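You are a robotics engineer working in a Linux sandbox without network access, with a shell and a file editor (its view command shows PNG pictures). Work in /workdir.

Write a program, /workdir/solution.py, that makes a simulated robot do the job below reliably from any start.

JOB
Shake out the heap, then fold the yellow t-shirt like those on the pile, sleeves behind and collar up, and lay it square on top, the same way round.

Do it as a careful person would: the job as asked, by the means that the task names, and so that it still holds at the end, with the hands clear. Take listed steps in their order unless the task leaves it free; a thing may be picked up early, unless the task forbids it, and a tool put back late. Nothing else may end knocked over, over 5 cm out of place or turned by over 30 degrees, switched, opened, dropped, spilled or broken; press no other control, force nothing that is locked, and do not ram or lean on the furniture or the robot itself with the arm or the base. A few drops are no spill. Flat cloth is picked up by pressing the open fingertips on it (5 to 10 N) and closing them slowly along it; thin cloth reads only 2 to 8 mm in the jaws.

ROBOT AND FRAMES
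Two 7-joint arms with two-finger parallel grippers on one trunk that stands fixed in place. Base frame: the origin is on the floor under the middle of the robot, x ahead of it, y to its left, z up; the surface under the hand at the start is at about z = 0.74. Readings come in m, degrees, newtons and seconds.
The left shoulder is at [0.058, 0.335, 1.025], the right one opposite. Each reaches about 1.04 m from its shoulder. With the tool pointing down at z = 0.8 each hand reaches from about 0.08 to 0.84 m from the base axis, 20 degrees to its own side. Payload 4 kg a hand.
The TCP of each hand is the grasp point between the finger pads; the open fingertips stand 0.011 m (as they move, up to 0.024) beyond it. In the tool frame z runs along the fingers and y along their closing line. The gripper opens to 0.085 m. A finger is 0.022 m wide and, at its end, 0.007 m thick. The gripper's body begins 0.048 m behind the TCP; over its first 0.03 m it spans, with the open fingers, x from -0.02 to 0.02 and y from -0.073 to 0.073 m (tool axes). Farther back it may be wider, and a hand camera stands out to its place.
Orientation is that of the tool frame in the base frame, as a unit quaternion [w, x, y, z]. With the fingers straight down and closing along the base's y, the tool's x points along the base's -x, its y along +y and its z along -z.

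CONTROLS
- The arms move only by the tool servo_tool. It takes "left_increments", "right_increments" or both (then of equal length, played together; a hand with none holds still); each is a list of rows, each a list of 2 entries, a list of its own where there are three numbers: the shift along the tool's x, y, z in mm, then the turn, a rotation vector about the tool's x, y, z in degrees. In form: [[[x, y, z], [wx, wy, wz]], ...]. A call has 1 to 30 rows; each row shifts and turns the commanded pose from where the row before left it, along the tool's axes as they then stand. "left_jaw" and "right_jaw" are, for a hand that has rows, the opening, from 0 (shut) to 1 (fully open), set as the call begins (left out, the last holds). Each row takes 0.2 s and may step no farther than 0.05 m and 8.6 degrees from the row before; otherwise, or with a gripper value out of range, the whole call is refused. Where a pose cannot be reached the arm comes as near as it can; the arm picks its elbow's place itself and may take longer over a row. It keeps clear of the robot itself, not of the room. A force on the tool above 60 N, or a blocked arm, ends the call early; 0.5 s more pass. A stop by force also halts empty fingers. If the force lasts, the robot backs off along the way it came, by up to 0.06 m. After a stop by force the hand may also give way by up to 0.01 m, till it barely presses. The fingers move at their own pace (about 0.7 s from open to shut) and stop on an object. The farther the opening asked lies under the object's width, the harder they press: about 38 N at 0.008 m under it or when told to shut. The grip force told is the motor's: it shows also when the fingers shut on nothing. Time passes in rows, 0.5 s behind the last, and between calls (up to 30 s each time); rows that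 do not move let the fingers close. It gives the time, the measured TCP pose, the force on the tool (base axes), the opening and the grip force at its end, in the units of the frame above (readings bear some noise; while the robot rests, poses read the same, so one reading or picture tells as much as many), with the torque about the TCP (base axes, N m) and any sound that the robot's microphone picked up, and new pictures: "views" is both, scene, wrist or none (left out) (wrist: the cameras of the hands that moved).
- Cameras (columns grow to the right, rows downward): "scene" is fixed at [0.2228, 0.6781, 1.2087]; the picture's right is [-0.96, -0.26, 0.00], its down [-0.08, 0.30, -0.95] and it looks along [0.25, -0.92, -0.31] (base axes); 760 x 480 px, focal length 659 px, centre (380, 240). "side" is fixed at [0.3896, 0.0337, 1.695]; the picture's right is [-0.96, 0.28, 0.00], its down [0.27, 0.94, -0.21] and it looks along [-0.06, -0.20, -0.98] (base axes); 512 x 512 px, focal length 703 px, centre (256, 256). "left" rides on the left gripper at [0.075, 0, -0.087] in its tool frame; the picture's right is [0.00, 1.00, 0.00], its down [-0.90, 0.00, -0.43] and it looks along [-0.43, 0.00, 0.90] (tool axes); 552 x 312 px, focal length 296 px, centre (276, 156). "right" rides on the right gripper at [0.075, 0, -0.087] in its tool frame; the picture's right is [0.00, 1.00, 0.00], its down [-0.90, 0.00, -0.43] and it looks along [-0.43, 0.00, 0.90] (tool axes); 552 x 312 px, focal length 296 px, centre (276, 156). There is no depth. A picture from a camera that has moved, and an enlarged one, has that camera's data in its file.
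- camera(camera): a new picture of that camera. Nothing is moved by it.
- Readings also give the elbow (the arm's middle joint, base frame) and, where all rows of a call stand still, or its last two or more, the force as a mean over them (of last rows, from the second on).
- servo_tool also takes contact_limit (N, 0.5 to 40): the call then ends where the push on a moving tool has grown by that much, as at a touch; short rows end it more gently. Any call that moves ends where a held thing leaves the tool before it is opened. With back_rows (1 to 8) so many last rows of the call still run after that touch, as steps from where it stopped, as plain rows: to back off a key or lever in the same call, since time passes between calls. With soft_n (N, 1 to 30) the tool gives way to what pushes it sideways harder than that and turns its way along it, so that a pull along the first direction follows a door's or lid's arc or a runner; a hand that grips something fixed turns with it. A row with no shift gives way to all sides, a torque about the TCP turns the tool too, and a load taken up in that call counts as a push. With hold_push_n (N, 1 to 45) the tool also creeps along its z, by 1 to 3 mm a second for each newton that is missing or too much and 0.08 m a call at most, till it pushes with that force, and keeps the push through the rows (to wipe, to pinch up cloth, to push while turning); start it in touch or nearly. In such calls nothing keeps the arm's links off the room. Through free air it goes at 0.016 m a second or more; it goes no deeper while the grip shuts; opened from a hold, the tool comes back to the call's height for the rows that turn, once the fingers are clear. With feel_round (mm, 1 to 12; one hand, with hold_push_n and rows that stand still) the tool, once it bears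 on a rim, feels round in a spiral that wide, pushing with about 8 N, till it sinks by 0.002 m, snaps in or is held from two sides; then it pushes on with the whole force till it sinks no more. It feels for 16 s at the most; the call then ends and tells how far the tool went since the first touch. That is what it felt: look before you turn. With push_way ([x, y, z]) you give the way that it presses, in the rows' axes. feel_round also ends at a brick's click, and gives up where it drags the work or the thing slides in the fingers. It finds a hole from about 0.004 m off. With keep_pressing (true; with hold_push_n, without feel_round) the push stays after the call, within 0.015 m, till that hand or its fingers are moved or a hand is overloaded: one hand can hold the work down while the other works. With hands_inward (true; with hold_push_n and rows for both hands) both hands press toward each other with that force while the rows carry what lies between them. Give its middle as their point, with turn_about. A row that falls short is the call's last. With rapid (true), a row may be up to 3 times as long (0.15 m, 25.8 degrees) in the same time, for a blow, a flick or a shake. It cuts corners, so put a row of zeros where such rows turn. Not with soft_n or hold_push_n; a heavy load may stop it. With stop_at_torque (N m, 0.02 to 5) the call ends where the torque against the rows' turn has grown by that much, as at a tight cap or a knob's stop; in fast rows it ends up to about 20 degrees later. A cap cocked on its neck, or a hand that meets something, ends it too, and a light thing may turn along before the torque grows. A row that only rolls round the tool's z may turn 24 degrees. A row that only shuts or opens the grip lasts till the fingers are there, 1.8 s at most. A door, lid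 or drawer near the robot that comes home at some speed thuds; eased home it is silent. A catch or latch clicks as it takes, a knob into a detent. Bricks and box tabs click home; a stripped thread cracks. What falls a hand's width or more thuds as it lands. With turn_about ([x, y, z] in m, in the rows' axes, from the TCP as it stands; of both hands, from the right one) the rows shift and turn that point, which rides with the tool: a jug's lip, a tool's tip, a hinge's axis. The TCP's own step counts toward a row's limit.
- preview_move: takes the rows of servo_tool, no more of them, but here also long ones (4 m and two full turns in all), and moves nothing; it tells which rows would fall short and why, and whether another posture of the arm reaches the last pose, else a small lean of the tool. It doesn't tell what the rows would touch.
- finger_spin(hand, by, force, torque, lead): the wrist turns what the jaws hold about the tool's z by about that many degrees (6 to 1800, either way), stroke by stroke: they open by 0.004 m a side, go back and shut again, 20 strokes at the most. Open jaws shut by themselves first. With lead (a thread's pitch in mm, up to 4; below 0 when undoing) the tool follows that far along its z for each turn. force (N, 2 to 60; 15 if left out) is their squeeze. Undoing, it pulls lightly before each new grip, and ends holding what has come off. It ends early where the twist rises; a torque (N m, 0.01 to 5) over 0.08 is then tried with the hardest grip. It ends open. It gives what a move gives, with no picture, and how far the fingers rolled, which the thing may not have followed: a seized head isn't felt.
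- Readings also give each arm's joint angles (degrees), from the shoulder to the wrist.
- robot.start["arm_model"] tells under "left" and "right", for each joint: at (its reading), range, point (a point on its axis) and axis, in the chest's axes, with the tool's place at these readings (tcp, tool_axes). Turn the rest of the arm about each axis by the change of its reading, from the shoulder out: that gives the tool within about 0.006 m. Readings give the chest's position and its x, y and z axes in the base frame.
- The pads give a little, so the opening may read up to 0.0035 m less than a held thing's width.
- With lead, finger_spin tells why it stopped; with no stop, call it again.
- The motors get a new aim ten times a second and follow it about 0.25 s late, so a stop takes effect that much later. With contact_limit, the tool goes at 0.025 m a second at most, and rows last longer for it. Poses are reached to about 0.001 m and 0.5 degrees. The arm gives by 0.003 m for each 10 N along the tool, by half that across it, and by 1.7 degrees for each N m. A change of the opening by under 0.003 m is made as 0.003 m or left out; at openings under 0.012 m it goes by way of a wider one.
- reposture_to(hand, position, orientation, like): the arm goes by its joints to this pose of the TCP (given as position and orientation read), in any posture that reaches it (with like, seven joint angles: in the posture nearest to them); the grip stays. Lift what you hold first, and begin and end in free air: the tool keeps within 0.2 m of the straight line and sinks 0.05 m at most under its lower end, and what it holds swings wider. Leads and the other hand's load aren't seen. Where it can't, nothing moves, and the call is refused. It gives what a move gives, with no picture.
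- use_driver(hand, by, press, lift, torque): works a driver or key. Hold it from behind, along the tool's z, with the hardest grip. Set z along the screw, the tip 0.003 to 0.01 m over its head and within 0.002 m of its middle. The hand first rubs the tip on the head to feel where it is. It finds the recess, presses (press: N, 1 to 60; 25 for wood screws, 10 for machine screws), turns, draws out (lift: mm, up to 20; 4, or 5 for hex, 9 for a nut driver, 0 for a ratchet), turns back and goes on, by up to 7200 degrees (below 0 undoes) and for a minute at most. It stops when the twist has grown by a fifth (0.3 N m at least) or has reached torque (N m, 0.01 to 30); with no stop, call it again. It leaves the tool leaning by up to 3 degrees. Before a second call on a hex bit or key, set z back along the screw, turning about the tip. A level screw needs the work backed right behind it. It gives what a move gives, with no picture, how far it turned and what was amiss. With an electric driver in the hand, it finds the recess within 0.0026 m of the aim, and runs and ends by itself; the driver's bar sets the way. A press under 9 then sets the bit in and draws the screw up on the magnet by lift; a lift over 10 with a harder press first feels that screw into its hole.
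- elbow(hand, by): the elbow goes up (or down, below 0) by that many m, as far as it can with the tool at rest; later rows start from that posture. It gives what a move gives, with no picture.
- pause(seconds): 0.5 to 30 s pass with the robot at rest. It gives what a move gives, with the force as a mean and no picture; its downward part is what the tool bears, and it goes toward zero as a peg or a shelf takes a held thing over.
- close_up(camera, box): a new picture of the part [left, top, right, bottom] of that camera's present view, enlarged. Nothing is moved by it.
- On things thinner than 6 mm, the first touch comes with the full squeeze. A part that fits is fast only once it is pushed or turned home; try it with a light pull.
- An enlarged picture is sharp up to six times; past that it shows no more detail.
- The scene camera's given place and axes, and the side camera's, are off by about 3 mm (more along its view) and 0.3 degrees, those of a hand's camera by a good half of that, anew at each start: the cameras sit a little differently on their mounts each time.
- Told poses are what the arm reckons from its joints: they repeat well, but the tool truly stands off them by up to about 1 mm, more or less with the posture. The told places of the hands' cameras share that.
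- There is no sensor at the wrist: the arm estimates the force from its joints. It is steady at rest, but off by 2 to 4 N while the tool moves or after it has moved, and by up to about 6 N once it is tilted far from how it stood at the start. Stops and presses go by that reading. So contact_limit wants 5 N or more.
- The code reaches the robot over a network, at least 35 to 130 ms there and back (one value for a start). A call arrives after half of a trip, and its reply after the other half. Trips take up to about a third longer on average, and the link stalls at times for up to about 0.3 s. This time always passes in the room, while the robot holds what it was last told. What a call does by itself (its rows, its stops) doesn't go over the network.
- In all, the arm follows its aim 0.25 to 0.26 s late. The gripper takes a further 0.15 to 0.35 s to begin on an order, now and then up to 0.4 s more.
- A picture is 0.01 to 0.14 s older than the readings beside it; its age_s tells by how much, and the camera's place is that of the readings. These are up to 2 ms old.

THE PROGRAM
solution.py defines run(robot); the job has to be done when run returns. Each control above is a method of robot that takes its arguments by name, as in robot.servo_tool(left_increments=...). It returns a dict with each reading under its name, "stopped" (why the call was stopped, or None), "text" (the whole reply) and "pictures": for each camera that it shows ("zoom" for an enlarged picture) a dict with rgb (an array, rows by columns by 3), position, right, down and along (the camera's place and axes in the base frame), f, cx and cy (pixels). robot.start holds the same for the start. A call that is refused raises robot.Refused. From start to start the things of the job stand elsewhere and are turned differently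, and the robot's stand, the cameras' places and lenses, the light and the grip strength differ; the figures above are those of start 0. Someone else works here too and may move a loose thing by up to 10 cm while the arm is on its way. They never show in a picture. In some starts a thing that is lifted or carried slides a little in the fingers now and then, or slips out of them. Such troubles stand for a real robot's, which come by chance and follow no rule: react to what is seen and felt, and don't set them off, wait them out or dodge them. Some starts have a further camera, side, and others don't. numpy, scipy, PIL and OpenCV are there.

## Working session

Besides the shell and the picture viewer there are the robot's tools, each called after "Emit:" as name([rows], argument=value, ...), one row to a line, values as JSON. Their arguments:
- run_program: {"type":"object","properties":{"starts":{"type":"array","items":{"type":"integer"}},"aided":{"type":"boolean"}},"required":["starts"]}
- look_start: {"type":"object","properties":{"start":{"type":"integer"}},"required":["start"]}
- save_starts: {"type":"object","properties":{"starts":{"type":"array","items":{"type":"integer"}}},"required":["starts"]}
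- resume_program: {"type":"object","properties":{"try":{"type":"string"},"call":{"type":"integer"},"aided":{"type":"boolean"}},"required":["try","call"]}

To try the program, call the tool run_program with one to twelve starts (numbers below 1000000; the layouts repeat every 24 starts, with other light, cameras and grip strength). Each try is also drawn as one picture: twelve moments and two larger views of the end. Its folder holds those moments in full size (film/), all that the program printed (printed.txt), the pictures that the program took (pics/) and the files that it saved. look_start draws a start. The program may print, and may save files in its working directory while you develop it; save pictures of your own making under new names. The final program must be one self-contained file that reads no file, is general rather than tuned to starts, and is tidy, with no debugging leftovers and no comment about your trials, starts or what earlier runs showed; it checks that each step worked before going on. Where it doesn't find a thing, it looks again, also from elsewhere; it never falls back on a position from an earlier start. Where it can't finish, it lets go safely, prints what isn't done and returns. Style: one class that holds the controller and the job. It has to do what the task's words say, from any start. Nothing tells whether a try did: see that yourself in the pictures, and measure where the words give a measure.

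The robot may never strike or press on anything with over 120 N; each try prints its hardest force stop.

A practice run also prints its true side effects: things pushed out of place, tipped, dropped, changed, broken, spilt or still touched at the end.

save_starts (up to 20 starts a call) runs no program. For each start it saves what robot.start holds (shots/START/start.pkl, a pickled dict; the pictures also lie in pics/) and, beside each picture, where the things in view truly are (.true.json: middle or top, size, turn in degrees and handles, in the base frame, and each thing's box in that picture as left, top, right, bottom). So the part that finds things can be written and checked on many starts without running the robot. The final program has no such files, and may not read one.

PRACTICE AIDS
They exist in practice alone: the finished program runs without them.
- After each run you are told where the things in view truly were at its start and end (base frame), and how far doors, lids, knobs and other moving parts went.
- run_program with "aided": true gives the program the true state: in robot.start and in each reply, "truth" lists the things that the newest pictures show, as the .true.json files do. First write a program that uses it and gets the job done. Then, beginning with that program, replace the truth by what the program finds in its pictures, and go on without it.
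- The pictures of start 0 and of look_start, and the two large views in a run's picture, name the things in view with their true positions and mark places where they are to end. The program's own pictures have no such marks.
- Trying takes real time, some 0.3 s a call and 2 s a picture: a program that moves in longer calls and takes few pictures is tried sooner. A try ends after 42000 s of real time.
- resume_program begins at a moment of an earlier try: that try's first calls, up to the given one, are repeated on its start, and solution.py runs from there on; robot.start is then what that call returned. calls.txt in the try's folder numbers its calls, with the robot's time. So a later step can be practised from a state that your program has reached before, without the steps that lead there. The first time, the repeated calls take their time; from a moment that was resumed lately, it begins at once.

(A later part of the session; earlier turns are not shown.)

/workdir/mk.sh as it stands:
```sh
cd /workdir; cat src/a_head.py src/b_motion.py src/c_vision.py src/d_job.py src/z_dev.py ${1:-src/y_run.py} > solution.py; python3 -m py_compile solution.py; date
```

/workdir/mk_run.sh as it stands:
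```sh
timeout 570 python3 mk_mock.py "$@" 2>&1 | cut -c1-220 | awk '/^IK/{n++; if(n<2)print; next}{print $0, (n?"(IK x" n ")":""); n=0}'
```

```bash
cd /workdir; sed -n 1,330p src/d_job.py
```

```text
    # ------------------------------------------------------------------ shaking out

    def choose_places(self):
        """Choose the sideways middle of the free room, and the handiest places in it to lay the shirt for folding."""
        pile = self.pile.corners()[:, 1]
        rooms = (pile.max() + 0.275, self.left_end - 0.26), (self.right_end + 0.26, pile.min() - 0.275)
        low, high = max(rooms, key=lambda room: room[1] - room[0])
        self.work_y = float(np.clip(0.0, low, high)) if low < high else (low + high) / 2

        hem, neck, half = -SHIRT_LENGTH / 2, SHIRT_LENGTH / 2, SHIRT_WIDTH / 2
        flank = [*np.linspace((hem, half), (0.03, half), 5), (0.03, 0.19), (neck - 0.07, 0.2), (neck, 0.06), (neck + 0.02, 0.05)]
        rim = np.array([(along, side * aside) for along, aside in flank for side in (1, -1)])
        both, sides = np.array([[1, 1], [1, -1]]), np.array([[hem + 0.018, half - 0.013], [neck - ARMHOLE, half + 0.015]])
        moves = [       # weight; prices of being out of reach and of an awkward pinch; points, goals and closing way in the shirt's axes
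            (0.3, 100, 0, both * (hem, half - 0.015), both * (hem, half - 0.015), (0, 1)),
            *((1, 5, 1, sides * side, sides * side * (1, 0.4), (0, 1)) for side in both),
            (0.5, 5, 1, both * (neck - 0.04, 0.068), both * (hem + 0.12, 0.068), (1, 0))]

        def cost(place):
            points = place.points(rim)
            gaps = np.r_[points.min(0) - (self.near + 0.02, self.right_end + 0.02), (self.far - 0.08, self.left_end - 0.02) - points.max(0),
                         self.pile.outside(points).min() - 0.055]
            efforts = [weight * least_effort(place.points(grips)) for weight, _, _, grips, *_ in moves]
            return 1000 * np.maximum(-gaps, 0).sum() + 15 * max(0.025 - gaps[-1], 0) + sum(efforts)

        def handicap(place, price, stance_price, grips, goals, closing):
            closing = place.point(*closing) - place.middle
            plan = self.share_out(place.points(grips), closing, place.points(goals))
            if not plan:
                return price
            stances = [self.level_stance(*grip, closing) for grip in plan.points.items()]
            awkwardness = sum(abs(line - heading(closing)) / 30 + (np.linalg.norm(tilt) / MOST_LEAN) ** 4 for line, tilt in stances)
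            return min(price, stance_price * awkwardness)

        offers = []
        for turn in range(135, 226, 5):
            places = [Rectangle(np.array([self.near + x, self.work_y + y]), direction(turn), SHIRT_LENGTH, SHIRT_WIDTH)
                      for x in np.arange(0.225, 0.29, 0.015) for y in np.arange(-0.1, 0.11, 0.02)]
            prices = [(cost(place) + sum(handicap(place, *move[1:]) for move in moves), place) for place in sorted(places, key=cost)[:8]]
            offers.append(min(prices, key=lambda offer: offer[0]))
        offers.sort(key=lambda offer: offer[0])
        self.flat_places = [place for price, place in offers if price < offers[0][0] + 3]

    @staticmethod
    def pair(middle, turn, span):
        """Two points for the hands, their line turned so far from lying crosswise."""
        return {hand: middle + SIDE[hand] * span / 2 * direction(90 + turn) for hand in HANDS}

    def swing(self, points, middle, turn, heights):
        """A course that carries two points to another middle and turn without changing their span."""
        start, first, span = (points[LEFT] + points[RIGHT]) / 2, bearing(points), distance(*points.values())
        return [(self.pair(start + (middle - start) * share, first + (turn - first) * share, span), np.interp(share, (0, 1), heights))
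                for share in np.linspace(0, 1, 2 + int(abs(turn - first) / 25))]

    def spread(self, view, corners, closing, goals, start, hang):
        """Lift the shirt by two corners, draw it taut, shake it and trail it out from start until the corners lie at their goals.

        Returns whether the arms could.
        """
        plan, end = self.share_out(corners, closing, goals), np.mean(goals, axis=0)
        starts = plan and [point for point in np.linspace(start, start + 0.3 * (end - start), 7)
                           if all(reach(hand, goal + point - end) < FARTHEST_RAISED for hand, goal in plan.goals.items())]
        if not starts:
            return False
        points = self.pinch(plan, SPREAD_BITE, MAP[view["shirt"]].mean(0))
        turn, start = bearing(plan.goals), starts[0]
        way, shaking, high = unit(end - start), np.array([min(self.near + 0.28, 0.6), self.work_y]), hang + 0.13
        self.lead(self.swing(points, shaking, turn, (0.17, high)), 0.07)
        span = self.stretch(max(distance(*goals), distance(*corners)))
        self.lead([(self.pair(shaking, turn, span), high)])
        self.shake()
        self.lead([(self.pair(start, turn, span), hang + 0.03), (self.pair(end - 0.09 * way, turn, span), 0.07)], 0.06)
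        self.lead([(self.pair(end - 0.03 * way, turn, span), 0.025), (self.pair(end, turn, span), 0.01)], 0.03)
        self.let_go()
        return True

    @staticmethod
    def shows_front(view):
        return area(view["blue"]) > 0.0025

    def has_room(self, place):
        """Whether the shirt fits on the table beside the pile in a place."""
        rim = place._replace(width=place.width + 0.06).corners()
        rim = np.concatenate(np.linspace(rim, np.roll(rim, 1, axis=0), 8))
        return self.pile.outside(rim).min() > 0.04 and self.right_end < rim[:, 1].min() and rim[:, 1].max() < self.left_end

    def spread_by_hem(self, view, corners):
        """Take the hem's left and right corners and lay the shirt on its front in a place for folding.

        Where that is too far a turn, it is laid crosswise, if need be on its back. Returns whether the arms could.
        """
        back_up = corners[::-1] if self.shows_front(view) else corners
        crosswise = [Rectangle(np.array([self.near + 0.24, self.work_y + y]), direction(turn), SHIRT_LENGTH, SHIRT_WIDTH)
                     for turn in (-100, 100, -85, 85) for y in np.sign(turn) * np.arange(0, 0.25, 0.06)]
        crosswise = list(filter(self.has_room, crosswise))
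        for pair, places in ((back_up, self.flat_places + crosswise), (back_up[::-1], crosswise)):
            for place in places:
                goals = [place.point(-place.length / 2, side * (place.width - 0.035) / 2) for side in (1, -1)]
                if self.spread(view, pair, pair[0] - pair[1], goals, place.point(place.length / 2 + 0.04, 0), place.length - 0.01):
                    return True
        return False

    def spread_wide(self, view, left, right):
        """Take two points wide apart, to the left and the right, and trail the shirt toward the robot. Returns whether the arms could."""
        goals = list(self.pair(np.array([self.near + 0.065, self.work_y]), 0, SLEEVE_SPAN + 0.02).values())
        return self.spread(view, (left, right), across(left - right), goals, np.array([min(self.far - 0.08, 0.86), self.work_y]), 0.3)

    def spread_by_sleeves(self, view, shirt):
        """Take the sleeves, which untwists the body, and lay the shirt on its front. Returns whether the arms could."""
        upper = view["shirt"] & (shirt.local(MAP)[0] > 0)
        sides = (1, -1) if self.shows_front(view) else (-1, 1)
        return self.spread_wide(view, *(tip(upper, unit(side * across(shirt.up) + 0.3 * shirt.up), 0.03) for side in sides))

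    def spread_by_corners(self, view, trailed):
        """Take two corners that lie far apart; of a shirt just trailed out, those that hung low. Returns whether the arms could."""
        def merit(pair):
            ends = np.array([point + CORNER_INSET * way for point, way, _ in pair])
            lowness = 2 * ends[:, 0].max() + 0.7 * ends[:, 0].min() + self.chance.uniform(0, 0.06)
            return distance(*ends) + pair[0][2] + pair[1][2] + trailed * lowness

        pairs = sorted(itertools.combinations(self.free_corners(view), 2), key=merit, reverse=True)
        pairs = [sorted((first[0], second[0]), key=lambda point: -point[1]) for first, second in pairs]
        pairs = [pair for pair in pairs if distance(*pair) > 0.15][:6]
        return any(self.spread_wide(view, *pair) or self.spread_wide(view, *pair[::-1]) for pair in pairs)

    def toss(self, point, way, middle, floor=0.0):
        """Pinch the shirt with one hand along a plane vector, lift it, shake it and trail it out across the free room.

        Returns whether an arm could.
        """
        side = -1.0 if point[1] > middle[1] else 1.0
        start, end = (np.array([self.near + 0.22, self.work_y + side * y]) for y in (-0.2, 0.22))
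        plan = self.share_out([point], way, [end])
        if not plan:
            return False
        (hand, point), = self.pinch(plan, SPREAD_BITE, middle, floor + 0.004 + 0.25 * floor).items()
        self.travel({OTHER[hand]: [self.park_pose(OTHER[hand], self.work_y - 0.2 * SIDE[hand])]}, 0.1)
        self.lead([({hand: point}, 0.2 + 3 * floor), ({hand: (start + end) / 2}, 0.56)], 0.07)
        self.shake()
        self.lead([({hand: start}, 0.5), ({hand: end - [0, 0.04 * side]}, 0.08)], 0.06)
        self.lead([({hand: end}, 0.012)])
        self.let_go()
        return True

    def toss_off_table(self, view):
        """Toss the shirt by one of its outermost corners, or else by its middle or by what lies on the pile."""
        middle = MAP[view["shirt"]].mean(0)
        corners = sorted(self.free_corners(view), key=lambda corner: -distance(corner[0], middle))[:3]
        grips = [corners[i][:2] for i in self.chance.permutation(len(corners))]
        if self.pile.outside(middle) > 0.06:
            grips += [(middle, direction(0)), (middle, direction(90))]
        if not any(self.toss(*grip, middle) for grip in grips):
            if self.pile.outside(MAP[view["shirt"]]).min() > 0.06:
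                raise Setback("the shirt is out of reach")
            self.toss_off_pile()

    def toss_off_pile(self):
        """Toss a shirt that lies on the pile: by the edge that it hangs over, by its collar if its print shows, or else by its middle."""
        picture = self.picture_over(self.pile.middle)
        cloth, beyond = morph(self.classify(picture, self.pile_top - 0.02)["yellow"], cv2.MORPH_OPEN, 0.004), self.pile.outside(MAP)
        spills = blobs(cloth & self.on_table & (beyond > 0.025) & (beyond < 0.1), 0.002)
        point, inside = self.pile.point(0.02, 0), self.pile.point(-0.05, 0)
        if spills:
            point = inside = MAP[spills[0]].mean(0)
        else:
            with contextlib.suppress(Setback):
                inside, up, _ = self.find_print(picture, self.pile_top + 0.025)
                point = inside + SUN_TO_COLLAR * up + COLLAR_WIDTH / 2 * across(up)
        inner = np.array([self.pile.length / 2 - 0.008, self.pile.width / 2 - 0.02])
        point = self.pile.point(*np.clip(self.pile.local(point), -inner, inner))
        if not any(self.toss(point, way, inside, self.pile_top - TABLE_Z) for way in (across(self.pile.up), self.pile.up)):
            raise Setback("the shirt is out of reach")

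    def lies_ready(self, view, shirt):
        """Whether the shirt lies on its front in a place for folding, with body, shoulders and collar spread out to their full size."""
        in_place = any(shirt.up @ place.up > 0.95 and distance(shirt.middle, place.middle) < 0.06 for place in self.flat_places)
        if self.shows_front(view) or not in_place:
            return False
        along, aside = shirt.local(outline(view["shirt"]))
        below_top = shirt.length / 2 - along
        flanks, shoulders = aside[(along > 0.025 - shirt.length / 2) & (below_top > 0.2)], aside[abs(below_top - 0.06) < 0.004]
        tips_along, tips_aside = shirt.local(self.find_collar(view, shirt))
        return (abs(shirt.length - SHIRT_LENGTH) < 0.022 and abs(abs(flanks) - shirt.width / 2).max() < 0.02
                and min(shoulders.max(), -shoulders.min()) > 0.115 and tips_along.min() > shirt.length / 2 - 0.015
                and abs(tips_aside.mean()) < 0.025 and abs(np.ptp(tips_aside) - COLLAR_WIDTH) < 0.025)

    def centred(self, view, shirt):
        """The rectangle of a shirt that lies spread out, set on its line from mid-hem to mid-collar."""
        hem = shirt.point(-shirt.length / 2, 0)
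        up = unit(self.find_collar(view, shirt).mean(0) - hem)
        shirt = shirt._replace(middle=hem + up * shirt.length / 2, up=up)
        along, aside = shirt.local(MAP[view["shirt"]])
        return shirt._replace(middle=shirt.point(0, aside[abs(along) < 0.02].mean() / 2))

    def spread_anew(self, view, shirt, done):
        """Shake and spread the shirt in a way that follows on those done so far without going round in circles. Returns that way."""
        trailed = done[-1] in ("sleeves", "corners")
        edge = not shirt and trailed and done[-2] != "edge" and self.find_stitched_edge(view)
        ways = {
            "hem": lambda: self.spread_by_hem(view, hem_grips(view["shirt"], shirt)),
            "sleeves": lambda: self.spread_by_sleeves(view, shirt),
            "edge": lambda: self.spread_by_hem(view, edge),
            "corners": lambda: self.spread_by_corners(view, trailed),
        }
        if not shirt:
            order = ["edge", "corners"] if edge else ["corners"]
        elif done[-4:-2] == done[-2:]:
            order = []
        else:
            order = ["sleeves", "hem"] if done[-1] in ("hem", "edge") else ["hem", "sleeves"]
        for way in order:
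            if ways[way]():
                return way
        self.toss_off_table(view)
        return "toss"

    def shake_out(self):
        """Shake the shirt and spread it, by its sleeves and then by its hem, until it lies ready. Returns its view and its rectangle."""
        done = ["nothing"]
        while True:
            view = self.look()
            shirt = self.find_hem(view)
            if shirt and done[-1] != "edge" and self.lies_ready(view, shirt):
                return view, self.centred(view, shirt)
            if self.reading["clock"] > LAST_SPREAD:
                raise GiveUp("the shirt does not come to lie flat, so it is not folded")
            try:
                done.append(self.spread_anew(view, shirt, done))
            except Setback as setback:
                print("Shaking out anew:", setback)
                done.append("nothing")
                self.put_down()

    # ------------------------------------------------------------------ folding

    def turn_over(self, choices, crease, way, bite, heights, stroke=0.0, draw=0.0, tuck=0.0, most_lean=90):
        """Pinch the cloth, draw it so far back and lay it along a way over the crease that crosses this way in a given point.

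        Of the choices, each a list of one or two points, the first that the arms can take on is pinched.
        One hand alone creases the cloth farther in by tuck.
        """
        def goal(point, hands):
            beyond = (crease - point) @ way + tuck * (hands == 1)
            return point + way * (max(2 * beyond - bite / 2, beyond + bite / 2) - draw)

        for points in choices:
            plan = self.share_out(points, way, [goal(point, len(points)) + stroke * way for point in points])
            if plan and (len(points) == 1 or max(map(np.linalg.norm, plan.tilts.values())) < most_lean):
                break
        else:
            raise Setback("the fold is out of reach")
        held = self.pinch(plan, bite, np.mean(list(plan.goals.values()), axis=0) + 0.1 * way, heights[0])
        starts = {hand: point - draw * way for hand, point in held.items()}
        ends = {hand: goal(point, len(held)) + 0.002 * unit(point - np.mean(list(held.values()), axis=0)) for hand, point in held.items()}
        if draw:
            self.lead([(held, 0.045), (starts, 0.045)], 0.025)
        self.swing_over(starts, ends, heights)
        self.let_go(stroke * way, 0.018 if stroke else bite)

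    def swing_over(self, starts, ends, heights):
        """Lead the hands through half a circle, from the first of two heights to the second."""
        radius = {hand: distance(starts[hand], ends[hand]) / 2 for hand in starts}
        self.lead([({hand: starts[hand] + (ends[hand] - starts[hand]) * (1 - np.cos(np.pi * share)) / 2 for hand in starts},
                    {hand: np.interp(share, (0, 1), heights) + 0.95 * radius[hand] * np.sin(np.pi * share) for hand in starts})
                   for share in np.linspace(0, 1, 7 + int(max(radius.values()) / 0.025))[1:]])

    def fold_side(self, view, shirt, side):
        """Fold one side onto the back by the sleeve and the hem's corner, then whatever still sticks out beyond the pile's width."""
        half = self.pile.width / 2
        crease = np.array([(shirt.length / 2 - ARMHOLE, side * (half + ARMHOLE_ALLOWANCE)),
                           (0.018 - shirt.length / 2, side * (half + HEM_ALLOWANCE))])
        for folds in itertools.count():
            outward = side * across(shirt.up)
            if ((MAP[view["shirt"]] - shirt.middle) @ outward).max() < half + MOST_EXCESS:
                return view, shirt
            if folds == 4:
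                raise Setback("a side does not stay folded")
            points = [point for point in side_grips(view["shirt"], shirt, side) if (point - shirt.middle) @ outward > half + MOST_EXCESS]
            points = points or [tip(view["shirt"], outward, 0.006) - outward * (SIDE_BITE / 2 - 0.002)]
            high, low = shirt.points(crease)
            try:
                self.turn_over([points, points[:1]], high, -side * across(unit(high - low)), SIDE_BITE, (0.004, 0.012),
                               stroke=SIDE_STROKE, tuck=LONE_TUCK, most_lean=MOST_LEAN)
            except Setback as setback:
                print("Looking at the side anew:", setback)
                self.let_go()
            before, view = view, self.look()
            shirt = self.follow(shirt, before["shirt"], view["shirt"], lambda along, aside: side * aside < 0.06)

    def best_draw(self, strip):
        """How far to draw a shirt with folded sides along by its shoulders, so that both of its ends are easy to reach."""
        def price(draw):
            shoulders, crease, hem = (strip.points(np.array([(draw + at, 0.08), (draw + at, -0.08)]))
                                      for at in (strip.length / 2 - 0.04, 0, 0.04 - strip.length / 2))
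            too_near = shoulders[:, 0].min() < 0.27 or crease[:, 0].min() < self.near + 0.05
            if too_near or self.pile.outside(np.r_[shoulders, crease]).min() < 0.08:
                return np.inf
            return 4 * draw + least_effort(shoulders) + 2 * least_effort(crease) + least_effort(hem)

        return min(np.arange(0, MOST_DRAW + 0.001, 0.02), key=price)

    def fold_in_half(self, view, shirt):
        """Lay the shoulders over onto the hem, so that the front comes on top; the crease slants to make up for the knit's skew."""
        strip = fit_rectangle(view["shirt"], shirt.up)
        if abs(strip.width - self.pile.width) > 0.03 or abs(strip.length - shirt.length) > 0.03:
            raise Setback("the sides are not folded to the pile's width")
        depth = SHOULDER_INSET + HALF_BITE / 2
        choices = strip.points(shoulder_grips(view["shirt"], strip, depth)), [strip.point(end_of(view["shirt"], strip, 0) - depth, 0)]
        crease, way = strip.point(strip.length * (0.5 - UPPER_SHARE), 0), unit(KNIT_SKEW * across(strip.up) - strip.up)
        self.turn_over(choices, crease, way, HALF_BITE, (0.008, 0.02), draw=self.best_draw(strip))
        return -strip.up

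    # ------------------------------------------------------------------ stacking

    def find_packet(self, up):
        """The folded shirt on the table, as a rectangle from its crease up; up is roughly the way to its collar."""
        view = self.look()
        packet = fit_rectangle(view["shirt"], up)
        if (area(view["blue"]) < 0.002 or packet.up @ up < 0.95 or abs(packet.length - self.pile.length) > 0.04
                or abs(packet.width - self.pile.width) > 0.035 or packet.outside(outline(view["shirt"])).max() > 0.035):
            raise Setback("the shirt is not folded like those on the pile")
        along, aside = packet.local(outline(view["shirt"]))
        edge = (abs(aside) < packet.width / 2 - 0.015) & (along < 0)
        slant, offset = np.polyfit(aside[edge], along[edge], 1)
        up = unit(packet.up - slant * across(packet.up))
        length = self.pile.length + 0.008
        packet = Rectangle(packet.point(offset, 0) + up * length / 2, up, length, packet.width)
        along, aside = packet.local(outline(view["shirt"]))
        flanks = [np.median(aside[(abs(along + 0.045) < 0.035) & (side * aside > 0)]) for side in (1, -1)]
```

```bash
cd /workdir; sed -n 331,800p src/d_job.py; cat src/y_final.py
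```

```text
        return packet._replace(middle=packet.point(0, np.mean(flanks)), width=np.ptp(flanks))

    def carry(self, packet):
        """Lift the folded shirt by the ends of its crease, so that it hangs smooth, and lay it on the pile, collar first."""
        along, level = (CREASE_BITE - packet.length) / 2, self.pile_top - TABLE_Z
        grips = np.array([(along, side * (packet.width / 2 - CREASE_INSET)) for side in (1, -1)])
        plan = self.share_out(packet.points(grips), packet.up, self.pile.points(grips))
        if not plan:
            raise Setback("the pile is out of reach")
        points = self.pinch(plan, CREASE_BITE, packet.point(1, 0), 0.01, ALL_LAYERS)

        def over_pile(short):
            return {hand: self.pile.point(*packet.local(point + short * packet.up)) for hand, point in points.items()}

        hang = packet.length / 2 - along
        high, start = hang + level + 0.045, over_pile(hang + DRAG)
        lifted = {hand: point - along * packet.up for hand, point in points.items()}
        self.lead([(lifted, high)])
        self.lead(self.swing(lifted, np.mean(list(start.values()), axis=0), bearing(start), (high, high)))
        self.lead([(start, level + hang + 0.01), (over_pile(0.03), level + 0.055),
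                   (over_pile(0), level + 0.032), (over_pile(0), level + 0.018)], 0.025)
        self.let_go(opening=CREASE_BITE - 0.004)

    def lies_square(self, slack):
        """Whether the shirt on top of the pile is smooth and shows its print like the one below, with nothing hanging over."""
        picture = self.picture_over(self.pile.middle)
        try:
            sun, up, waves = self.find_print(picture, self.pile_top + 0.025)
        except Setback:
            return False
        pile_sun, pile_up, pile_waves = self.pile_print
        view = self.classify(picture, self.pile_top + 0.01)
        cloth = blobs(morph(view["yellow"], cv2.MORPH_OPEN, 0.002), 0)[0]
        along, aside = self.pile.local(MAP[cloth])
        same_way = up @ pile_up > np.cos(np.radians(10)) and waves > 0.7 * pile_waves
        centred = abs((sun - pile_sun) @ self.pile.up) < 0.03 and abs((sun - pile_sun) @ across(self.pile.up)) < 0.023
        same_size = np.ptp(along) < self.pile.length + 0.036 and np.ptp(aside) < self.pile.width + 0.03
        flush = self.pile.outside(MAP[cloth]).max() < 0.021 + slack and jut(cloth, self.pile) < 0.017 + slack
        return same_way and centred and same_size and flush and self.is_smooth(view, self.pile)

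    def stack(self, up, slack):
        """Lay the folded shirt on the pile; up is roughly the way to its collar."""
        self.look_at_pile()
        self.carry(self.find_packet(up))
        if not self.lies_square(slack):
            raise Setback("the shirt does not lie neatly on the pile")

    def clear_pile(self):
        """Take the shirt off the pile if it has come to lie there, and measure the pile anew if it is in full view."""
        try:
            self.look()
        except Setback:
            self.toss_off_pile()
        with contextlib.suppress(Setback):
            self.look_at_pile()
            self.choose_places()

    # ------------------------------------------------------------------ the job

    def work(self):
        self.survey()
        for attempt in range(1, ATTEMPTS + 1):
            try:
                if attempt > 1:
                    self.clear_pile()
                view, shirt = self.shake_out()
                for side in (1, -1):
                    view, shirt = self.fold_side(view, shirt, side)
                self.stack(self.fold_in_half(view, shirt), SLACK * min(attempt - 1, 2))
                return
            except (*MISHAPS, self.robot.Refused) as setback:
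                print(f"Attempt {attempt} did not come off:", setback)
                self.put_down()
            if self.reading["clock"] > LAST_ATTEMPT:
                break
        raise GiveUp("the shirt does not lie neatly folded on the pile")


def run(robot):
    folder = Folder(robot)
    try:
        folder.work()
    except (GiveUp, *MISHAPS, robot.Refused) as reason:
        with contextlib.suppress(*MISHAPS, robot.Refused):
            folder.put_down()
        print("Not done:", reason)
```

```bash
cd /workdir; sed -n 50,78p src/b_motion.py; cat src/z_dev.py src/y_run.py src/y_gen.py
```

```text
    def send(self, poses, jaws=None, **options):
        """Play one TCP pose a row for each hand. Returns whether all rows were run."""
        count = len(next(iter(poses.values())))
        for first in range(0, count, 30):
            arguments = dict(options)
            for hand, sequence in poses.items():
                rows = []
                for position, rotation in sequence[first:first + 30]:
                    last_position, last_rotation = self.aim[hand]
                    back = last_rotation.inv()
                    rows.append([(1000 * back.apply(position - last_position)).tolist(),
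                                 (back * rotation).as_rotvec(degrees=True).tolist()])
                    self.aim[hand] = (position, rotation)
                arguments[hand + "_increments"] = rows
                if jaws and hand in jaws:
                    arguments[hand + "_jaw"] = float(jaws[hand] / OPEN)
            self.reading = self.robot.servo_tool(**arguments)
            astray = max(distance(self.reading[hand + "_position"], self.aim[hand][0]) for hand in poses)
            fell_short = any("out of reach" in key for key in self.reading)
            if self.reading["stopped"] or fell_short or astray > 0.02 or "hold_push_n" in options:
                self.take_measured_poses(poses)
            if self.reading["stopped"] or astray > 0.02:
                return False
        return True

    def stand(self, hands, rows, jaws=None, **options):
        return self.send({hand: [self.aim[hand]] * rows for hand in hands}, jaws, **options)


import time, builtins
class Dev(Folder):
    V = {}
    def __init__(self, robot):
        self.t0 = time.time(); self.k = 0; self.truths = {}; self.view = None
        self.logf = open("log.txt", "w")
        self.reading = robot.start
        outer = self
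        globals()["print"] = lambda *a: outer.log("PRINT", *a)
        class Spy:
            start = robot.start; Refused = robot.Refused; n = 0
            def __getattr__(s, name):
                def call(**kw):
                    r = getattr(robot, name)(**kw); s.n += 1
                    for t in r.get("truth") or []: outer.truths[t["name"]] = t
                    odd = {k: str(v)[:60] for k, v in r.items() if not k.startswith(("left_", "right_", "chest", "left joints", "right joints", "stopped in")) and k not in ("text", "clock", "pictures", "truth", "stops so far") and v is not None and "times" not in k}
                    if "clock" in r:
                        f = lambda v, n=3: " ".join(f"{x:.{n}f}" for x in v)
                        outer.log(f"#{s.n} {name} rows={len(kw.get('left_increments') or kw.get('right_increments') or [])}", {k: v for k, v in kw.items() if "incr" not in k and "jaw" not in k and k not in ("position", "orientation", "like")}, *[f"| {h[0]} {f(r[h+'_position'],4)} E {f(r[h+'_elbow'],2) if h+'_elbow' in r else ''} F {f(r[h+'_contact_force'],1)} w {r[h+'_width']*1000:.1f}" for h in HANDS if h + "_increments" in kw or name == "elbow"], ("ODD " + str(odd)) if odd else "", clock=r["clock"])
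                    return r
                return call
        super().__init__(Spy())
    def log(self, *a, clock=None):
        builtins.print(f"[{time.time()-self.t0:5.0f} {clock or self.reading.get('clock', 0):5.1f}]", *a, file=self.logf, flush=True)
    def note(self, *a):
        self.log("NOTE", *[f"R({x.middle.round(3)} {heading(x.up):.1f} L{x.length:.3f} W{x.width:.3f})" if isinstance(x, Rectangle) else np.round(x, 3) if isinstance(x, (np.ndarray, float)) else x for x in a])
    def choose_places(self):
        self.flat_places = None; super().choose_places()
        self.flat_places.sort(key=lambda p: -np.sign(heading(p.up)) * self.V.get("prefer", 0))
        self.note(self.near, self.far, self.right_end, self.left_end, self.pile, self.pile_top, self.work_y, self.flat_places[0], [round(heading(p.up)) for p in self.flat_places])
    def is_smooth(self, view, packet):
        along, aside = packet.local(MAP)
        chest = morph(view["yellow"], cv2.MORPH_ERODE, 0.006) & (along > 0.01) & (along < packet.length / 2) & (abs(aside) < 0.06)
        self.note("smooth", float((cv2.morphologyEx(view["light"], cv2.MORPH_BLACKHAT, disc(0.012))[chest] > 0.25).mean()))
        return super().is_smooth(view, packet)
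    def best_draw(self, strip):
        d = super().best_draw(strip); self.note("draw", d); return d
    def clear_pile(self):
        self.note("clear_pile"); super().clear_pile(); self.note("cleared")
    def dump(self, off):
        view = self.look(); mid = MAP[view["shirt"]].mean(0); end = self.pile.point(*off)
        (hand, point), = self.pinch(self.share_out([mid], direction(0), [end]), 0.05, mid + 0.01).items()
        self.lead([({hand: point}, 0.45), ({hand: end}, 0.45), ({hand: end}, 0.1)], 0.06); self.let_go(opening=0.05); self.snap("dump")
        raise Setback("dumped")
    def look_at_pile(self):
        super().look_at_pile(); self.note("pile", self.pile, "call", self.robot.n)
    def look(self):
        self.view = super().look(); self.show("look"); return self.view
    def find_hem(self, view):
        shirt = super().find_hem(view); self.note("hem", shirt)
        if self.V.pop("toss_first", 0):
            self.toss_off_table(view); view.update(self.look()); return self.find_hem(view)
        return shirt
    def shake_out(self):
        if self.V.get("dump"): self.dump(self.V.pop("dump"))
        r = super().shake_out(); self.note("flat", r[1], "call", self.robot.n)
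        if self.V.get("stop"): raise GiveUp("stopped")
        return r
    def fold_side(self, *a):
        r = super().fold_side(*a); self.note("side", r[1], "strip", fit_rectangle(r[0]["shirt"], r[1].up), "call", self.robot.n); return r
    def find_packet(self, up):
        try: p = super().find_packet(up)
        finally: self.note("packet fit", fit_rectangle(self.view["shirt"], up), area(self.view["blue"]))
        self.note("packet", p); return p
    def snap(self, name):
        try:
            r = self.robot.camera(camera="scene"); self.j = getattr(self, "j", 0) + 1
            cv2.imwrite(f"c{self.j}_{name}.jpg", r["pictures"]["scene"]["rgb"][..., ::-1])
        except Exception as e: self.log("snap failed", e)
    def lead(self, *a):
        import sys
        super().lead(*a)
        if sys._getframe(1).f_code.co_name == "carry":
            self.leads = getattr(self, "leads", 0) + 1
            n, hands = self.V.get("slip", (0, ()))
            if n == self.leads:
                self.V["stop"] = 1; self.stand(hands, 3, dict.fromkeys(hands, 0.03)); self.stand(hands, 3, dict.fromkeys(hands, 0.0)); self.snap("slip"); self.check_hold()
    def stretch(self, *a):
        s = super().stretch(*a); self.note("span", s); return s
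    def plan_grips(self, points, closing, goals):
        try:
            r = super().plan_grips(points, closing, goals); self.planned = (closing,); return r
        except Setback as e:
            if self.flat_places: self.log("NOPLAN", e, {h[0]: (points[h].round(2).tolist(), goals[h].round(2).tolist()) for h in points})
            raise
    def pinch(self, plan, *a, **k):
        points, closing = plan.points, self.planned[0]
        self.log("PINCH", {h[0]: (points[h].round(3).tolist(), round(float((plan.twist[h] + 90 + bearing(points) - heading(closing) + 90) % 180 - 90)), round(float(np.linalg.norm(plan.tilts[h])))) for h in points})
        self.show("look", points.values(), again=True)
        r = super().pinch(plan, *a, **k)
        self.note("held", [self.reading[h + "_width"] for h in r], "RETRY" * any(distance(r[h], points[h]) > 1e-4 for h in r), [round(distance(r[h], points[h]) / .011) for h in r].__repr__().replace("[", "(").replace("]", ")"))
        return r
    def show(self, name, points=(), again=False):
        self.k += not again; view = self.view
        img = cv2.resize(view["image"][..., ::-1], None, fx=2, fy=2, interpolation=cv2.INTER_CUBIC)
        px = lambda p: tuple((cell_of(p[:2])[::-1] * 2 + 0.5).round().astype(int).tolist())
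        cs, _ = cv2.findContours(view["shirt"].astype(np.uint8), cv2.RETR_LIST, cv2.CHAIN_APPROX_NONE)
        cv2.drawContours(img, [c * 2 for c in cs], -1, (255, 0, 255), 1)
        for p in points: cv2.circle(img, px(p), 6, (0, 0, 255), 2)
        t = self.truths.get("yellow t-shirt")
        if t:
            for p, s in zip(t["own_corners"] + [t["neck"]], "HhSsN"): cv2.putText(img, s, px(np.array(p) + [-0.006, 0.006, 0]), 0, 0.6, (255, 255, 0), 2)
            if not again: self.log("TRUTH", self.k, {k: v for k, v in t.items() if k not in ("name", "corners")})
        c = (cell_of(MAP[view["shirt"]].min(0) / 2 + MAP[view["shirt"]].max(0) / 2)[::-1] * 2).tolist()
        if not again: np.savez_compressed(f"s{self.k:02d}.npz", shirt=view["shirt"], blue=view["blue"], light=(view.get("light", view["shirt"]) * morph(view["shirt"], cv2.MORPH_DILATE, 0.01)).astype(np.float16))
        cv2.imwrite(f"s{self.k:02d}.png", cv2.getRectSubPix(img, (540, 540), tuple(c)))
    def lies_square(self, slack):
        ok = super().lies_square(slack); self.V['carried'] = 1
        picture = self.reading["pictures"][LEFT if self.pile.middle[1] > 0.1 else RIGHT]
        try:
            sun, up, waves = self.find_print(picture, self.pile_top + 0.025)
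            cloth = blobs(morph(self.classify(picture, self.pile_top + 0.01)["yellow"], cv2.MORPH_OPEN, 0.002), 0)[0]
            self.note("square", ok, "sun", np.array(self.pile.local(sun)) - self.pile.local(self.pile_print[0]), "turn", heading(up) - heading(self.pile_print[1]), "waves", waves / self.pile_print[2], "over", self.pile.outside(MAP[cloth]).max())
        except Setback: self.note("square: no print")
        self.is_smooth(self.classify(picture, self.pile_top + 0.01), self.pile)
        np.savez_compressed(f"endpic{self.k+1}.npz", pile=np.r_[self.pile.middle, self.pile.up, self.pile.length, self.pile.width, self.pile_top], prnt=np.r_[self.pile_print[0], self.pile_print[1], self.pile_print[2]], **{k: v for k, v in picture.items() if k in ("rgb", "position", "right", "down", "along", "f", "cx", "cy")})
        self.log("TRUTH end", self.truths.get("yellow t-shirt"))
        pic = self.enlarge(LEFT if self.pile.middle[1] > 0.1 else RIGHT, picture, self.pile._replace(length=0.26, width=0.26).corners(), self.pile_top)
        a, b = np.meshgrid(np.arange(.15, -.15, -.3 / 540), np.arange(.15, -.15, -.3 / 540), indexing="ij")
        o = np.dstack([self.pile.point(a[..., None], b[..., None]), np.full(a.shape, self.pile_top + 0.015)]) - pic["position"]; d = o @ pic["along"]
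        im = cv2.remap(pic["rgb"][..., ::-1].copy(), (pic["cx"] + pic["f"] * (o @ pic["right"]) / d - .5).astype("f"), (pic["cy"] + pic["f"] * (o @ pic["down"]) / d - .5).astype("f"), cv2.INTER_CUBIC)
        np.savez_compressed(f's{self.k+1:02d}_end.npz', im=im); cv2.rectangle(im, (108, 90), (432, 450), (0, 255, 0), 1)
        self.k += 1; cv2.imwrite(f"s{self.k:02d}_end.png", im)
        if not ok and self.V.get("short"): self.V["stop"] = 1
        return ok

def dev_run(robot, V):
    d = Dev(robot); d.V = dict(V); d.note("variant", V)
    globals().update({k: v for k, v in V.items() if k.isupper()})
    try:
        d.work()
    except Exception:
        import traceback
        d.log(traceback.format_exc()); builtins.print(traceback.format_exc()[-80:])

def run(robot):
    dev_run(robot, {})

STARTS = {206: [0.5029, 0.46, 1.0352], 208: [0.4253, 0.1746, 1.0756], 219: [0.5201, 0.1576, 1.0288], 220: [0.4294, 0.1651, 1.1069], 223: [0.4803, 0.2548, 1.0441], 204: [0.4111, 0.206, 1.0927], 211: [0.479, 0.2588, 1.0617], 214: [0.497, 0.2207, 1.0351], 216: [0.5156, 0.1726, 1.0045], 222: [0.5196, 0.1566, 1.0207], 207: [0.4854, 0.2449, 1.0483], 212: [0.4908, 0.2349, 1.031]}
VARIANTS = {206: {'ATTEMPTS': 2, 'short': 1}, 208: {'ATTEMPTS': 2, 'short': 1}, 219: {'ATTEMPTS': 2, 'short': 1}, 220: {'ATTEMPTS': 2, 'short': 1}, 223: {'ATTEMPTS': 2, 'short': 1}, 204: {'ATTEMPTS': 2, 'short': 1}, 211: {'ATTEMPTS': 2, 'short': 1}, 214: {'ATTEMPTS': 2, 'short': 1}, 216: {'ATTEMPTS': 2, 'short': 1, 'dump': (0, 0)}, 222: {'ATTEMPTS': 2, 'short': 1, 'dump': (0.0, 0.1)}, 207: {'ATTEMPTS': 2, 'short': 1, 'slip': (2, ('left', 'right'))}, 212: {'ATTEMPTS': 2, 'short': 1, 'slip': (2, ('right',))}}

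def run(robot):
    dev_run(robot, VARIANTS[min(STARTS, key=lambda s: distance(STARTS[s], robot.start["left_position"]))])
```

```bash
cd /workdir; cat mk_mock.py; echo ------; cat mock.py; echo ------; cat r14.py; echo -----; cat pick.py; nproc; ls runs | tail -8
```

```text
import sys,os,pickle,numpy as np,cv2,json,glob
sys.path.insert(0,'/workdir'); os.chdir('/workdir')
from mock import *
import solution as S, off
def poly(R,P):
    m=np.zeros(S.MAP.shape[:2],np.uint8); cv2.fillPoly(m,[np.array([S.cell_of(R.point(*p))[::-1] for p in P]).round().astype(np.int32)],1)
    return dict(shirt=m>0,blue=m>9,image=np.dstack([m*200]*3))
def tee(R,sides=()):
    h=R.length/2
    full=[(-h,.143),(h-.155,.145),(h-.16,.185),(h-.095,.21),(h-.05,.145),(h,.05),(h-.01,0)]; st=[(-h,.087),(h-.02,.087),(h,.05),(h-.01,0)]
    return poly(R,(st if 1 in sides else full)+[(a,-b) for a,b in (st if -1 in sides else full)[::-1]])
GEO={5:(.36,-.782,.286),14:(.41,-.238,.824),4:(.362,-.48,.58),16:(.36,-.584,.482),21:(.214,-.532,.534),6:(.21,-.534,.538),13:(.212,-.586,.484),12:(.262,-.482,.58),8:(.312,-.456,.532),0:(.21,-.53,.53),1:(.21,-.53,.53),11:(.26,-.53,.53),15:(.21,-.48,.48),20:(.26,-.484,.584),23:(.262,-.584,.486),17:(.26,-.48,.48),10:(.26,-.5,.5),9:(.31,-.6,.45),19:(.36,-.48,.48),22:(.36,-.53,.53)}
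GEO.update({7:(.36,-.478,.582),10:(.264,-.482,.582),11:(.214,-.536,.534),15:(.26,-.482,.576),17:(.214,-.486,.58),19:(.36,-.484,.582),22:(.314,-.538,.534)})
for s in map(int,sys.argv[1:]):
    os.chdir('/workdir'); m=Mock([]); m.render=lambda h:{}; T=off.true_pile(s); near,right,left=GEO.get(s,(.31,-.53,.53))
    heap=[t for f in glob.glob(f'shots/{s}/pics/*.true.json') for t in json.load(open(f))['things'] if t['name']=='yellow t-shirt'][0]
    os.makedirs(f'/tmp/mock/{s}',exist_ok=True); os.chdir(f'/tmp/mock/{s}')
    d=S.Dev(m); d.V={}; n=[0]; low=[9,None]; wall=[-9]
    send=d.send
    def spy(poses,*a,**k):
        for h,seq in poses.items():
            for p,R in seq:
                b=p+R.apply(S.HAND_BALLS[1:,:3]); r=S.HAND_BALLS[1:,3]; g=np.maximum(b[:,2]-r-0.789,T.outside(b[:,:2])-r).min(); g=min(g,(b[:,2]-r-.74).min()+.01)
                if g<low[0]: low[:]=g,(n[0],h)
                wall[:]=max(tuple(wall),((b[:,0]+r).max()-near-.572,n[0]))
        return send(poses,*a,**k)
    d.send=spy; d.snap=lambda n:None; d.on_table=np.ones(S.MAP.shape[:2],bool); d.classify=lambda *a:dict(yellow=np.linalg.norm(S.MAP-T.point(*d.V.get('spill',(0,0))),axis=-1)<.07)
    def survey():
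        d.withdraw(); d.near,d.far,d.right_end,d.left_end,d.pile,d.pile_top=near,near+.572,right,left,T._replace(length=.186,width=.174),.789
        hand='left' if T.middle[1]>.1 else 'right'; d.picture_over(T.middle+[0,.16 if T.middle[1]<S.SHOULDER[hand][1] else -.16],hand); d.picture_over(T.middle); d.choose_places()
    d.survey=survey; d.measure_pile=lambda p:None; d.lies_square=lambda s:bool(d.picture_over(T.middle)) or d.V.update(carried=1) or True
    second=lambda:S.Rectangle(np.array([d.near+.17,d.work_y]),S.direction(177),.385,.285)
    def look():
        y=d.work_y; hand='left' if y>0 else 'right'; y=np.clip(y,S.SHOULDER[hand][1]-.22,S.SHOULDER[hand][1]+.22)
        d.picture_from(hand,(np.array([max(d.near+0.075,0.32),y,1.32]),180.0*S.SIDE[hand],(30,0))); n[0]+=1; p=d.flat_place
        who=sys._getframe(1); name=who.f_code.co_name
        if name=='clear_pile': raise S.Setback('none')
        if name=='dump': v=tee(second()); n[0]-=1
        elif name=='shake_out': v=tee(second()) if n[0]<3 or p is None else tee(p)
        elif name=='fold_side': v=tee(p,((1,) if who.f_locals['side']==1 else (1,-1))[:2 if who.f_locals['folds']>=2-len(d.lastpinch) else -1])
        else: v=tee(S.Rectangle(p.point(-.095+d.drawn,0),-p.up,.2,.17),(1,-1)); v['blue']=v['shirt']
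        d.view=v; return v
    oc=np.array(heap['own_corners'])[:,:2]
    d.find_corners=lambda m:[(c+.01*S.unit(c-heap['centre'][:2]),S.unit(c-heap['centre'][:2]),.01) for c in oc[2:]]
    d.follow=lambda fr,*a:fr; pi=d.pinch; d.pinch=lambda plan,*a:setattr(d,'lastpinch',plan.points) or pi(plan,*a)
    carry=d.carry
    d.by=None; d.flat_place=None; combs=[0]
    def smooth(v,p):
        return True
    d.is_smooth=smooth; spread=d.spread
    def sp(view,corners,closing,goals,start,hang):
        r=spread(view,corners,closing,goals,start,hang)
        if r and hang>.31: e=np.mean(goals,axis=0); u=S.unit(start-e); d.flat_place=S.Rectangle(e+u*.1925,u,.385,.285)
        return r
    d.spread=sp; bd=d.best_draw
    def bd2(s): d.drawn=bd(s); return d.drawn
    d.best_draw=bd2; d.V.update(eval(os.environ.get('V','{}'))); S.__dict__.update({k:v for k,v in d.V.items() if k.isupper()})
    d.look=look; d.find_collar=lambda v,s:s.points(np.array([[.194,.045],[.187,-.045]])); d.find_hem=lambda v,l=None: None if n[0]==1 else second() if n[0]==2 or d.flat_place is None else d.flat_place
    try: S.ATTEMPTS=d.V.get('ATTEMPTS',1); d.work(); res='ok'
    except Exception as e: import traceback; res=traceback.format_exc()[-160:]
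    L=open('log.txt').read().splitlines()
    P=[eval(l.split('PINCH')[1]) for l in L if 'PINCH' in l]
    print(s,res,round(m.clock),d.flat_place and round(S.heading(d.flat_place.up)),len(d.flat_places),'gap',round(low[0],3),low[1],'wall',round(wall[0],3),wall[1],' '.join('/'.join(f"{v[1]}:{v[2]}" for v in p.values()) for p in P),*[l[13:] for l in L if 'PRINT' in l],'BY',d.by,'draw',getattr(d,'drawn',None),*[l[13:60] for l in L if 'NOTE test' in l],sum('NOPLAN' in l for l in L),flush=True)
------
"""kinematic smoke test: static picture of the table, no physics"""
import sys, os, pickle, numpy as np, cv2
from scipy.spatial.transform import Rotation as Rot
from ortho import load, proj
import kin
class Mock:
    class Refused(Exception): pass
    def __init__(s, pics):
        s.start=pickle.load(open('/workdir/shots/0/start.pkl','rb')); s.pics=pics; s.clock=0
        s.pose={h:(np.array(s.start[h+'_position']),Rot.from_quat(np.roll(s.start[h+'_orientation'],-1))) for h in('left','right')}
        s.q={h:np.array(s.start[h+'_joint angles']) for h in s.pose}; s.w=dict(left=.085,right=.085); s.check=True
    def render(s,h):
        p,R=s.pose[h]; c=dict(position=p+R.apply([.075,0,-.087]),right=R.apply([0,1,0]),down=R.apply([-.902,0,-.431]),along=R.apply([-.431,0,.902]),f=296.,cx=276.,cy=156.)
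        u,v=np.meshgrid(np.arange(552)+.5,np.arange(312)+.5); d=c['along']+((u-276)/296)[...,None]*c['right']+((v-156)/296)[...,None]*c['down']
        P=c['position']+d*((0.76-c['position'][2])/np.minimum(d[...,2],-1e-3))[...,None]
        out=np.full((312,552,3),120,np.uint8)
        for q in s.pics:
            uv=np.nan_to_num(proj(q,P),nan=-9).astype(np.float32); o=cv2.remap(q['rgb'],uv[...,0],uv[...,1],1,borderMode=cv2.BORDER_REPLICATE); ok=(uv[...,0]>0)&(uv[...,0]<552)&(uv[...,1]>0)&(uv[...,1]<230); out[ok]=o[ok]
        c['rgb']=out; return c
    def reply(s,hs=()):
        r=dict(stopped=None,text='',clock=s.clock,pictures={h:s.render(h) for h in hs})
        r['truth']=[dict(name='yellow t-shirt',own_corners=[[.40,.0,.75],[.40,.27,.75],[.68,.33,.75],[.68,-.06,.75]],neck=[.72,.135,.75],lies_open=0.9)]
        for h,(p,R) in s.pose.items(): r.update({h+'_position':p.tolist(),h+'_orientation':np.roll(R.as_quat(),1).tolist(),h+'_width':s.w[h],h+'_contact_force':[0,0,0],h+'_elbow':[.058,.335*(1 if h=='left' else -1),1.4]})
        return r
    def servo_tool(s,**k):
        hs=[h for h in s.pose if h+'_increments' in k]; m=3 if k.get('rapid') else 1
        assert len({len(k[h+'_increments']) for h in hs})==1
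        for h in hs:
            assert 1<=len(k[h+'_increments'])<=30
            p,R=s.pose[h]
            for d,w in k[h+'_increments']:
                assert np.linalg.norm(d)<=50*m and np.linalg.norm(w)<=8.6*m,(d,w)
                p=p+R.apply(np.array(d)/1000); R=R*Rot.from_rotvec(w,degrees=True)
                if s.check:
                    s.q[h],e,a=kin.ik(h,p,R,s.q[h])
                    if e>.003 or a>1: print('IK',h,p.round(3),round(e,3),round(a,1),s.q[h].round())
            s.pose[h]=(p,R)
            if h+'_jaw' in k: assert 0<=k[h+'_jaw']<=1; s.w[h]=max(.085*k[h+'_jaw'],.003)
        s.clock+=.2*len(k[hs[0]+'_increments'])+.6
        return s.reply(hs if k.get('views') else ())
    def reposture_to(s,hand,position,orientation,like):
        s.pose[hand]=(np.array(position),Rot.from_quat(np.roll(orientation,-1))); s.q[hand]=kin.ik(hand,*s.pose[hand],like)[0]; return s.reply()
    def camera(s,camera): return dict(pictures={camera:s.render(camera if camera in s.pose else 'left')})
    def close_up(s,camera,box): return dict(pictures={'zoom':s.render(camera)})
    def pause(s,seconds): return s.reply()
if __name__=='__main__':
    m=Mock([load(f) for f in sys.argv[2:]]); m.start['left_position']=pickle.load(open(f'/workdir/shots/{sys.argv[1]}/start.pkl','rb'))['left_position']; m.pose['left']=(np.array(m.start['left_position']),m.pose['left'][1])
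    import solution
    os.makedirs('/tmp/mock',exist_ok=True); os.chdir('/tmp/mock'); solution.run(m); print('clock',m.clock)
------
import sys,glob,numpy as np,solution as S,mock,kin
from ortho import load
from rej import setup
np.set_printoptions(precision=3,suppress=True,linewidth=200)
d='runs/023_start3014'
f=setup(d); f.choose_places()
m=f.robot
orig=m.servo_tool
def st(**k):
    r=orig(**k)
    print('call',len(k.get('left_increments',k.get('right_increments'))),{h:(f.tips(h),round(f.yaw[h])) for h in S.HANDS},m.q['left'].round(),m.q['right'].round(),'clear %.3f'%f.clearance(f.aim))
    return r
m.render=lambda h:None
for name in sys.argv[1:]:
    m.servo_tool=orig
    f.withdraw(); 
    hand='left'; place=np.array([max(f.near + 0.075, 0.32), np.clip(f.work_y, .335 - 0.22, .335 + 0.22), 1.32])
    f.picture_from(hand,(place,180.,(30,0)))
    m.servo_tool=st
    view=f.find_shirt(load(f'{d}/pics/{name}_zoom.png')); shirt=f.find_hem(view); print(name,shirt,f.shows_front(view))
    hem=S.hem_grips(view['shirt'],shirt) if shirt else f.find_stitched_edge(view)
    print(hem)
    print(hem and f.spread_by_hem(view,hem) or ('corners',f.spread_by_corners(view,shirt,True)))
-----
from cuff import *
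after='3004 159,3004 281,3004 402,3004 418,3004 498,3004 514,3014 034,3014 093,3014 132,3014 230,3014 263,3014 295,3014 338,3014 403,3014 438,3014 482,204 159,204 176,204 193,204 209,204 226,204 243,204 261,206 177,206 194,206 210,206 227,206 243,212 142,212 161,212 177,216 076,219 180,219 197,222 076,222 096'.split(',')
ims=[]
for n,st,v in D:
    if n not in after: continue
    use(st); im,px=canvas(v)
    e=f.find_stitched_edge(v)
    if e: cv2.line(im,px(e[0]),px(e[1]),(0,0,255),2)
    def sw(view,a,b): cv2.line(im,px(a),px(b),(255,0,0),1); return True
    f.spread_wide=sw
    for k in range(6): f.spread_by_corners(v,True)
    cv2.putText(im,n+(' HEM' if f.find_hem(v) else ''),(2,12),0,.45,(255,255,255),1); ims.append(im)
sheet(ims,'pick')
2
023_start3008
023_start3010
023_start3012
023_start3014
023_start3016
023_start3018
023_start3020
023_start3022
```

```bash
cd /workdir; cat cuff.py | head -60; sh mk.sh; (V="{}" sh mk_run.sh 14 4 1 3 5 7 > /tmp/m1.txt 2>&1 &) ; V="{}" sh mk_run.sh 9 11 13 15 17 19 > /tmp/m2.txt 2>&1; sleep 20; cat /tmp/m1.txt /tmp/m2.txt
```

```text
import pickle,numpy as np,cv2,itertools,solution as S,mock
from solution import *
D=pickle.load(open('/tmp/dis.pkl','rb'))
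f=S.Folder(mock.Mock([]))
def use(st):
    f.__dict__.update(st); f.pile=S.Rectangle(*st['pile']); f.flat_places=[S.Rectangle(*p) for p in st['flat_places']]
def canvas(v):
    c=S.cell_of(S.MAP[v['shirt']].mean(0)).astype(int); M=np.array([[1,0,150-c[1]],[0,1,100-c[0]]],np.float32)
    im=cv2.warpAffine(v['image'],M,(300,200))[...,::-1].copy()
    return im,lambda p:tuple(int(x) for x in (S.cell_of(p)-c+[100,150])[::-1])
def sheet(ims,name):
    for k in range(0,len(ims),36):
        part=ims[k:k+36]
        while len(part)%6: part.append(ims[0]*0)
        cv2.imwrite(f'{name}{k//36}.png',np.vstack([np.hstack(part[i:i+6]) for i in range(0,len(part),6)]))
def stitched(view,point,way):
    rim=outline(view['shirt']); i=np.argmin(np.linalg.norm(rim-point-CORNER_INSET*way,axis=1)); rim=np.roll(rim,-i,axis=0)
    return [(f.seam_depth(view,e,across(unit(e[-1]-e[0]))),e) for e in (rim[6:24],rim[-24:-6])]
if __name__=='__main__':
    ims=[]
    for n,st,v in D:
        use(st); im,px=canvas(v)
        for p,w,s in f.free_corners(v):
            sc=stitched(v,p,w); best=max(x[0] for x in sc)
            for x,e in sc:
                if x>.05: cv2.line(im,px(e[0]),px(e[-1]),(0,0,255),2)
            cv2.circle(im,px(p),3,(255,0,0),-1); cv2.putText(im,'%d'%(best*100),px(p+.04*w),0,.38,(255,255,255),1)
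        cv2.putText(im,n,(2,12),0,.45,(255,255,255),1); ims.append(im)
    sheet(ims,'cuff')
14 ok 153 160 4 gap 0.005 (2, 'right') wall -0.041 2 0:0/-60:45 30:45/0:6 0:0 0:0 0:0 0:0 0:18/0:0 0:0/0:21 BY None draw 0.12 4 
4 ok 129 -145 4 gap 0.012 (1, 'right') wall -0.032 3 0:0/0:0 0:3/0:0 0:0/0:21 0:0/0:0 0:0/0:0 0:0/0:0 BY None draw 0.12 0 
1 ok 127 -135 13 gap 0.024 (5, 'right') wall -0.02 2 0:0/0:0 0:0/0:0 0:0/0:0 0:0/0:0 0:0/0:0 0:0/0:0 BY None draw 0.04 0 
3 ok 129 -135 5 gap 0.024 (5, 'right') wall -0.047 1 0:0/0:0 0:0/0:0 0:0/0:12 0:0/0:0 0:0/0:0 0:0/0:0 BY None draw 0.12 0 
5 ok 129 145 12 gap 0.015 (1, 'right') wall -0.036 4 0:12/0:0 0:0/0:0 0:0/0:0 0:0/10:24 0:0/0:0 0:0/0:0 BY None draw 0.12 0 
7 ok 129 -145 4 gap 0.018 (1, 'right') wall -0.029 3 0:0/0:0 0:9/0:0 0:0/0:18 0:3/0:0 0:0/0:0 0:0/0:0 BY None draw 0.12 0 
9 ok 127 -135 12 gap 0.032 (1, 'right') wall -0.013 3 0:0/0:0 0:0/0:0 0:0/0:18 0:0/0:0 0:0/0:0 0:0/0:0 BY None draw 0.12 0 
11 ok 129 -135 14 gap 0.032 (1, 'right') wall -0.014 6 0:0/0:0 0:0/0:0 0:0/0:0 0:0/0:0 0:0/0:0 0:0/0:0 BY None draw 0.04 0 
13 ok 127 -135 14 gap 0.019 (1, 'right') wall 0.001 6 0:0/0:0 0:0/0:0 0:0/0:0 0:0/0:0 0:0/0:0 0:0/0:0 BY None draw 0.02 0 
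15 ok 128 -135 5 gap 0.032 (1, 'right') wall -0.021 6 0:0/0:0 0:0/0:0 0:0/0:0 0:0/0:0 0:0/0:0 0:0/0:0 BY None draw 0.1 0 
17 ok 129 -135 3 gap 0.024 (5, 'right') wall -0.027 1 0:0/0:0 0:0/0:0 0:0/0:0 0:0/0:0 0:0/0:0 0:0/0:0 BY None draw 0.04 0 
19 ok 129 -145 4 gap 0.032 (1, 'right') wall -0.03 3 0:0/-10:9 0:6/0:0 0:0/0:18 0:0/0:0 0:0/0:0 0:0/0:0 BY None draw 0.12 0 
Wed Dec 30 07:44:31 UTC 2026
```

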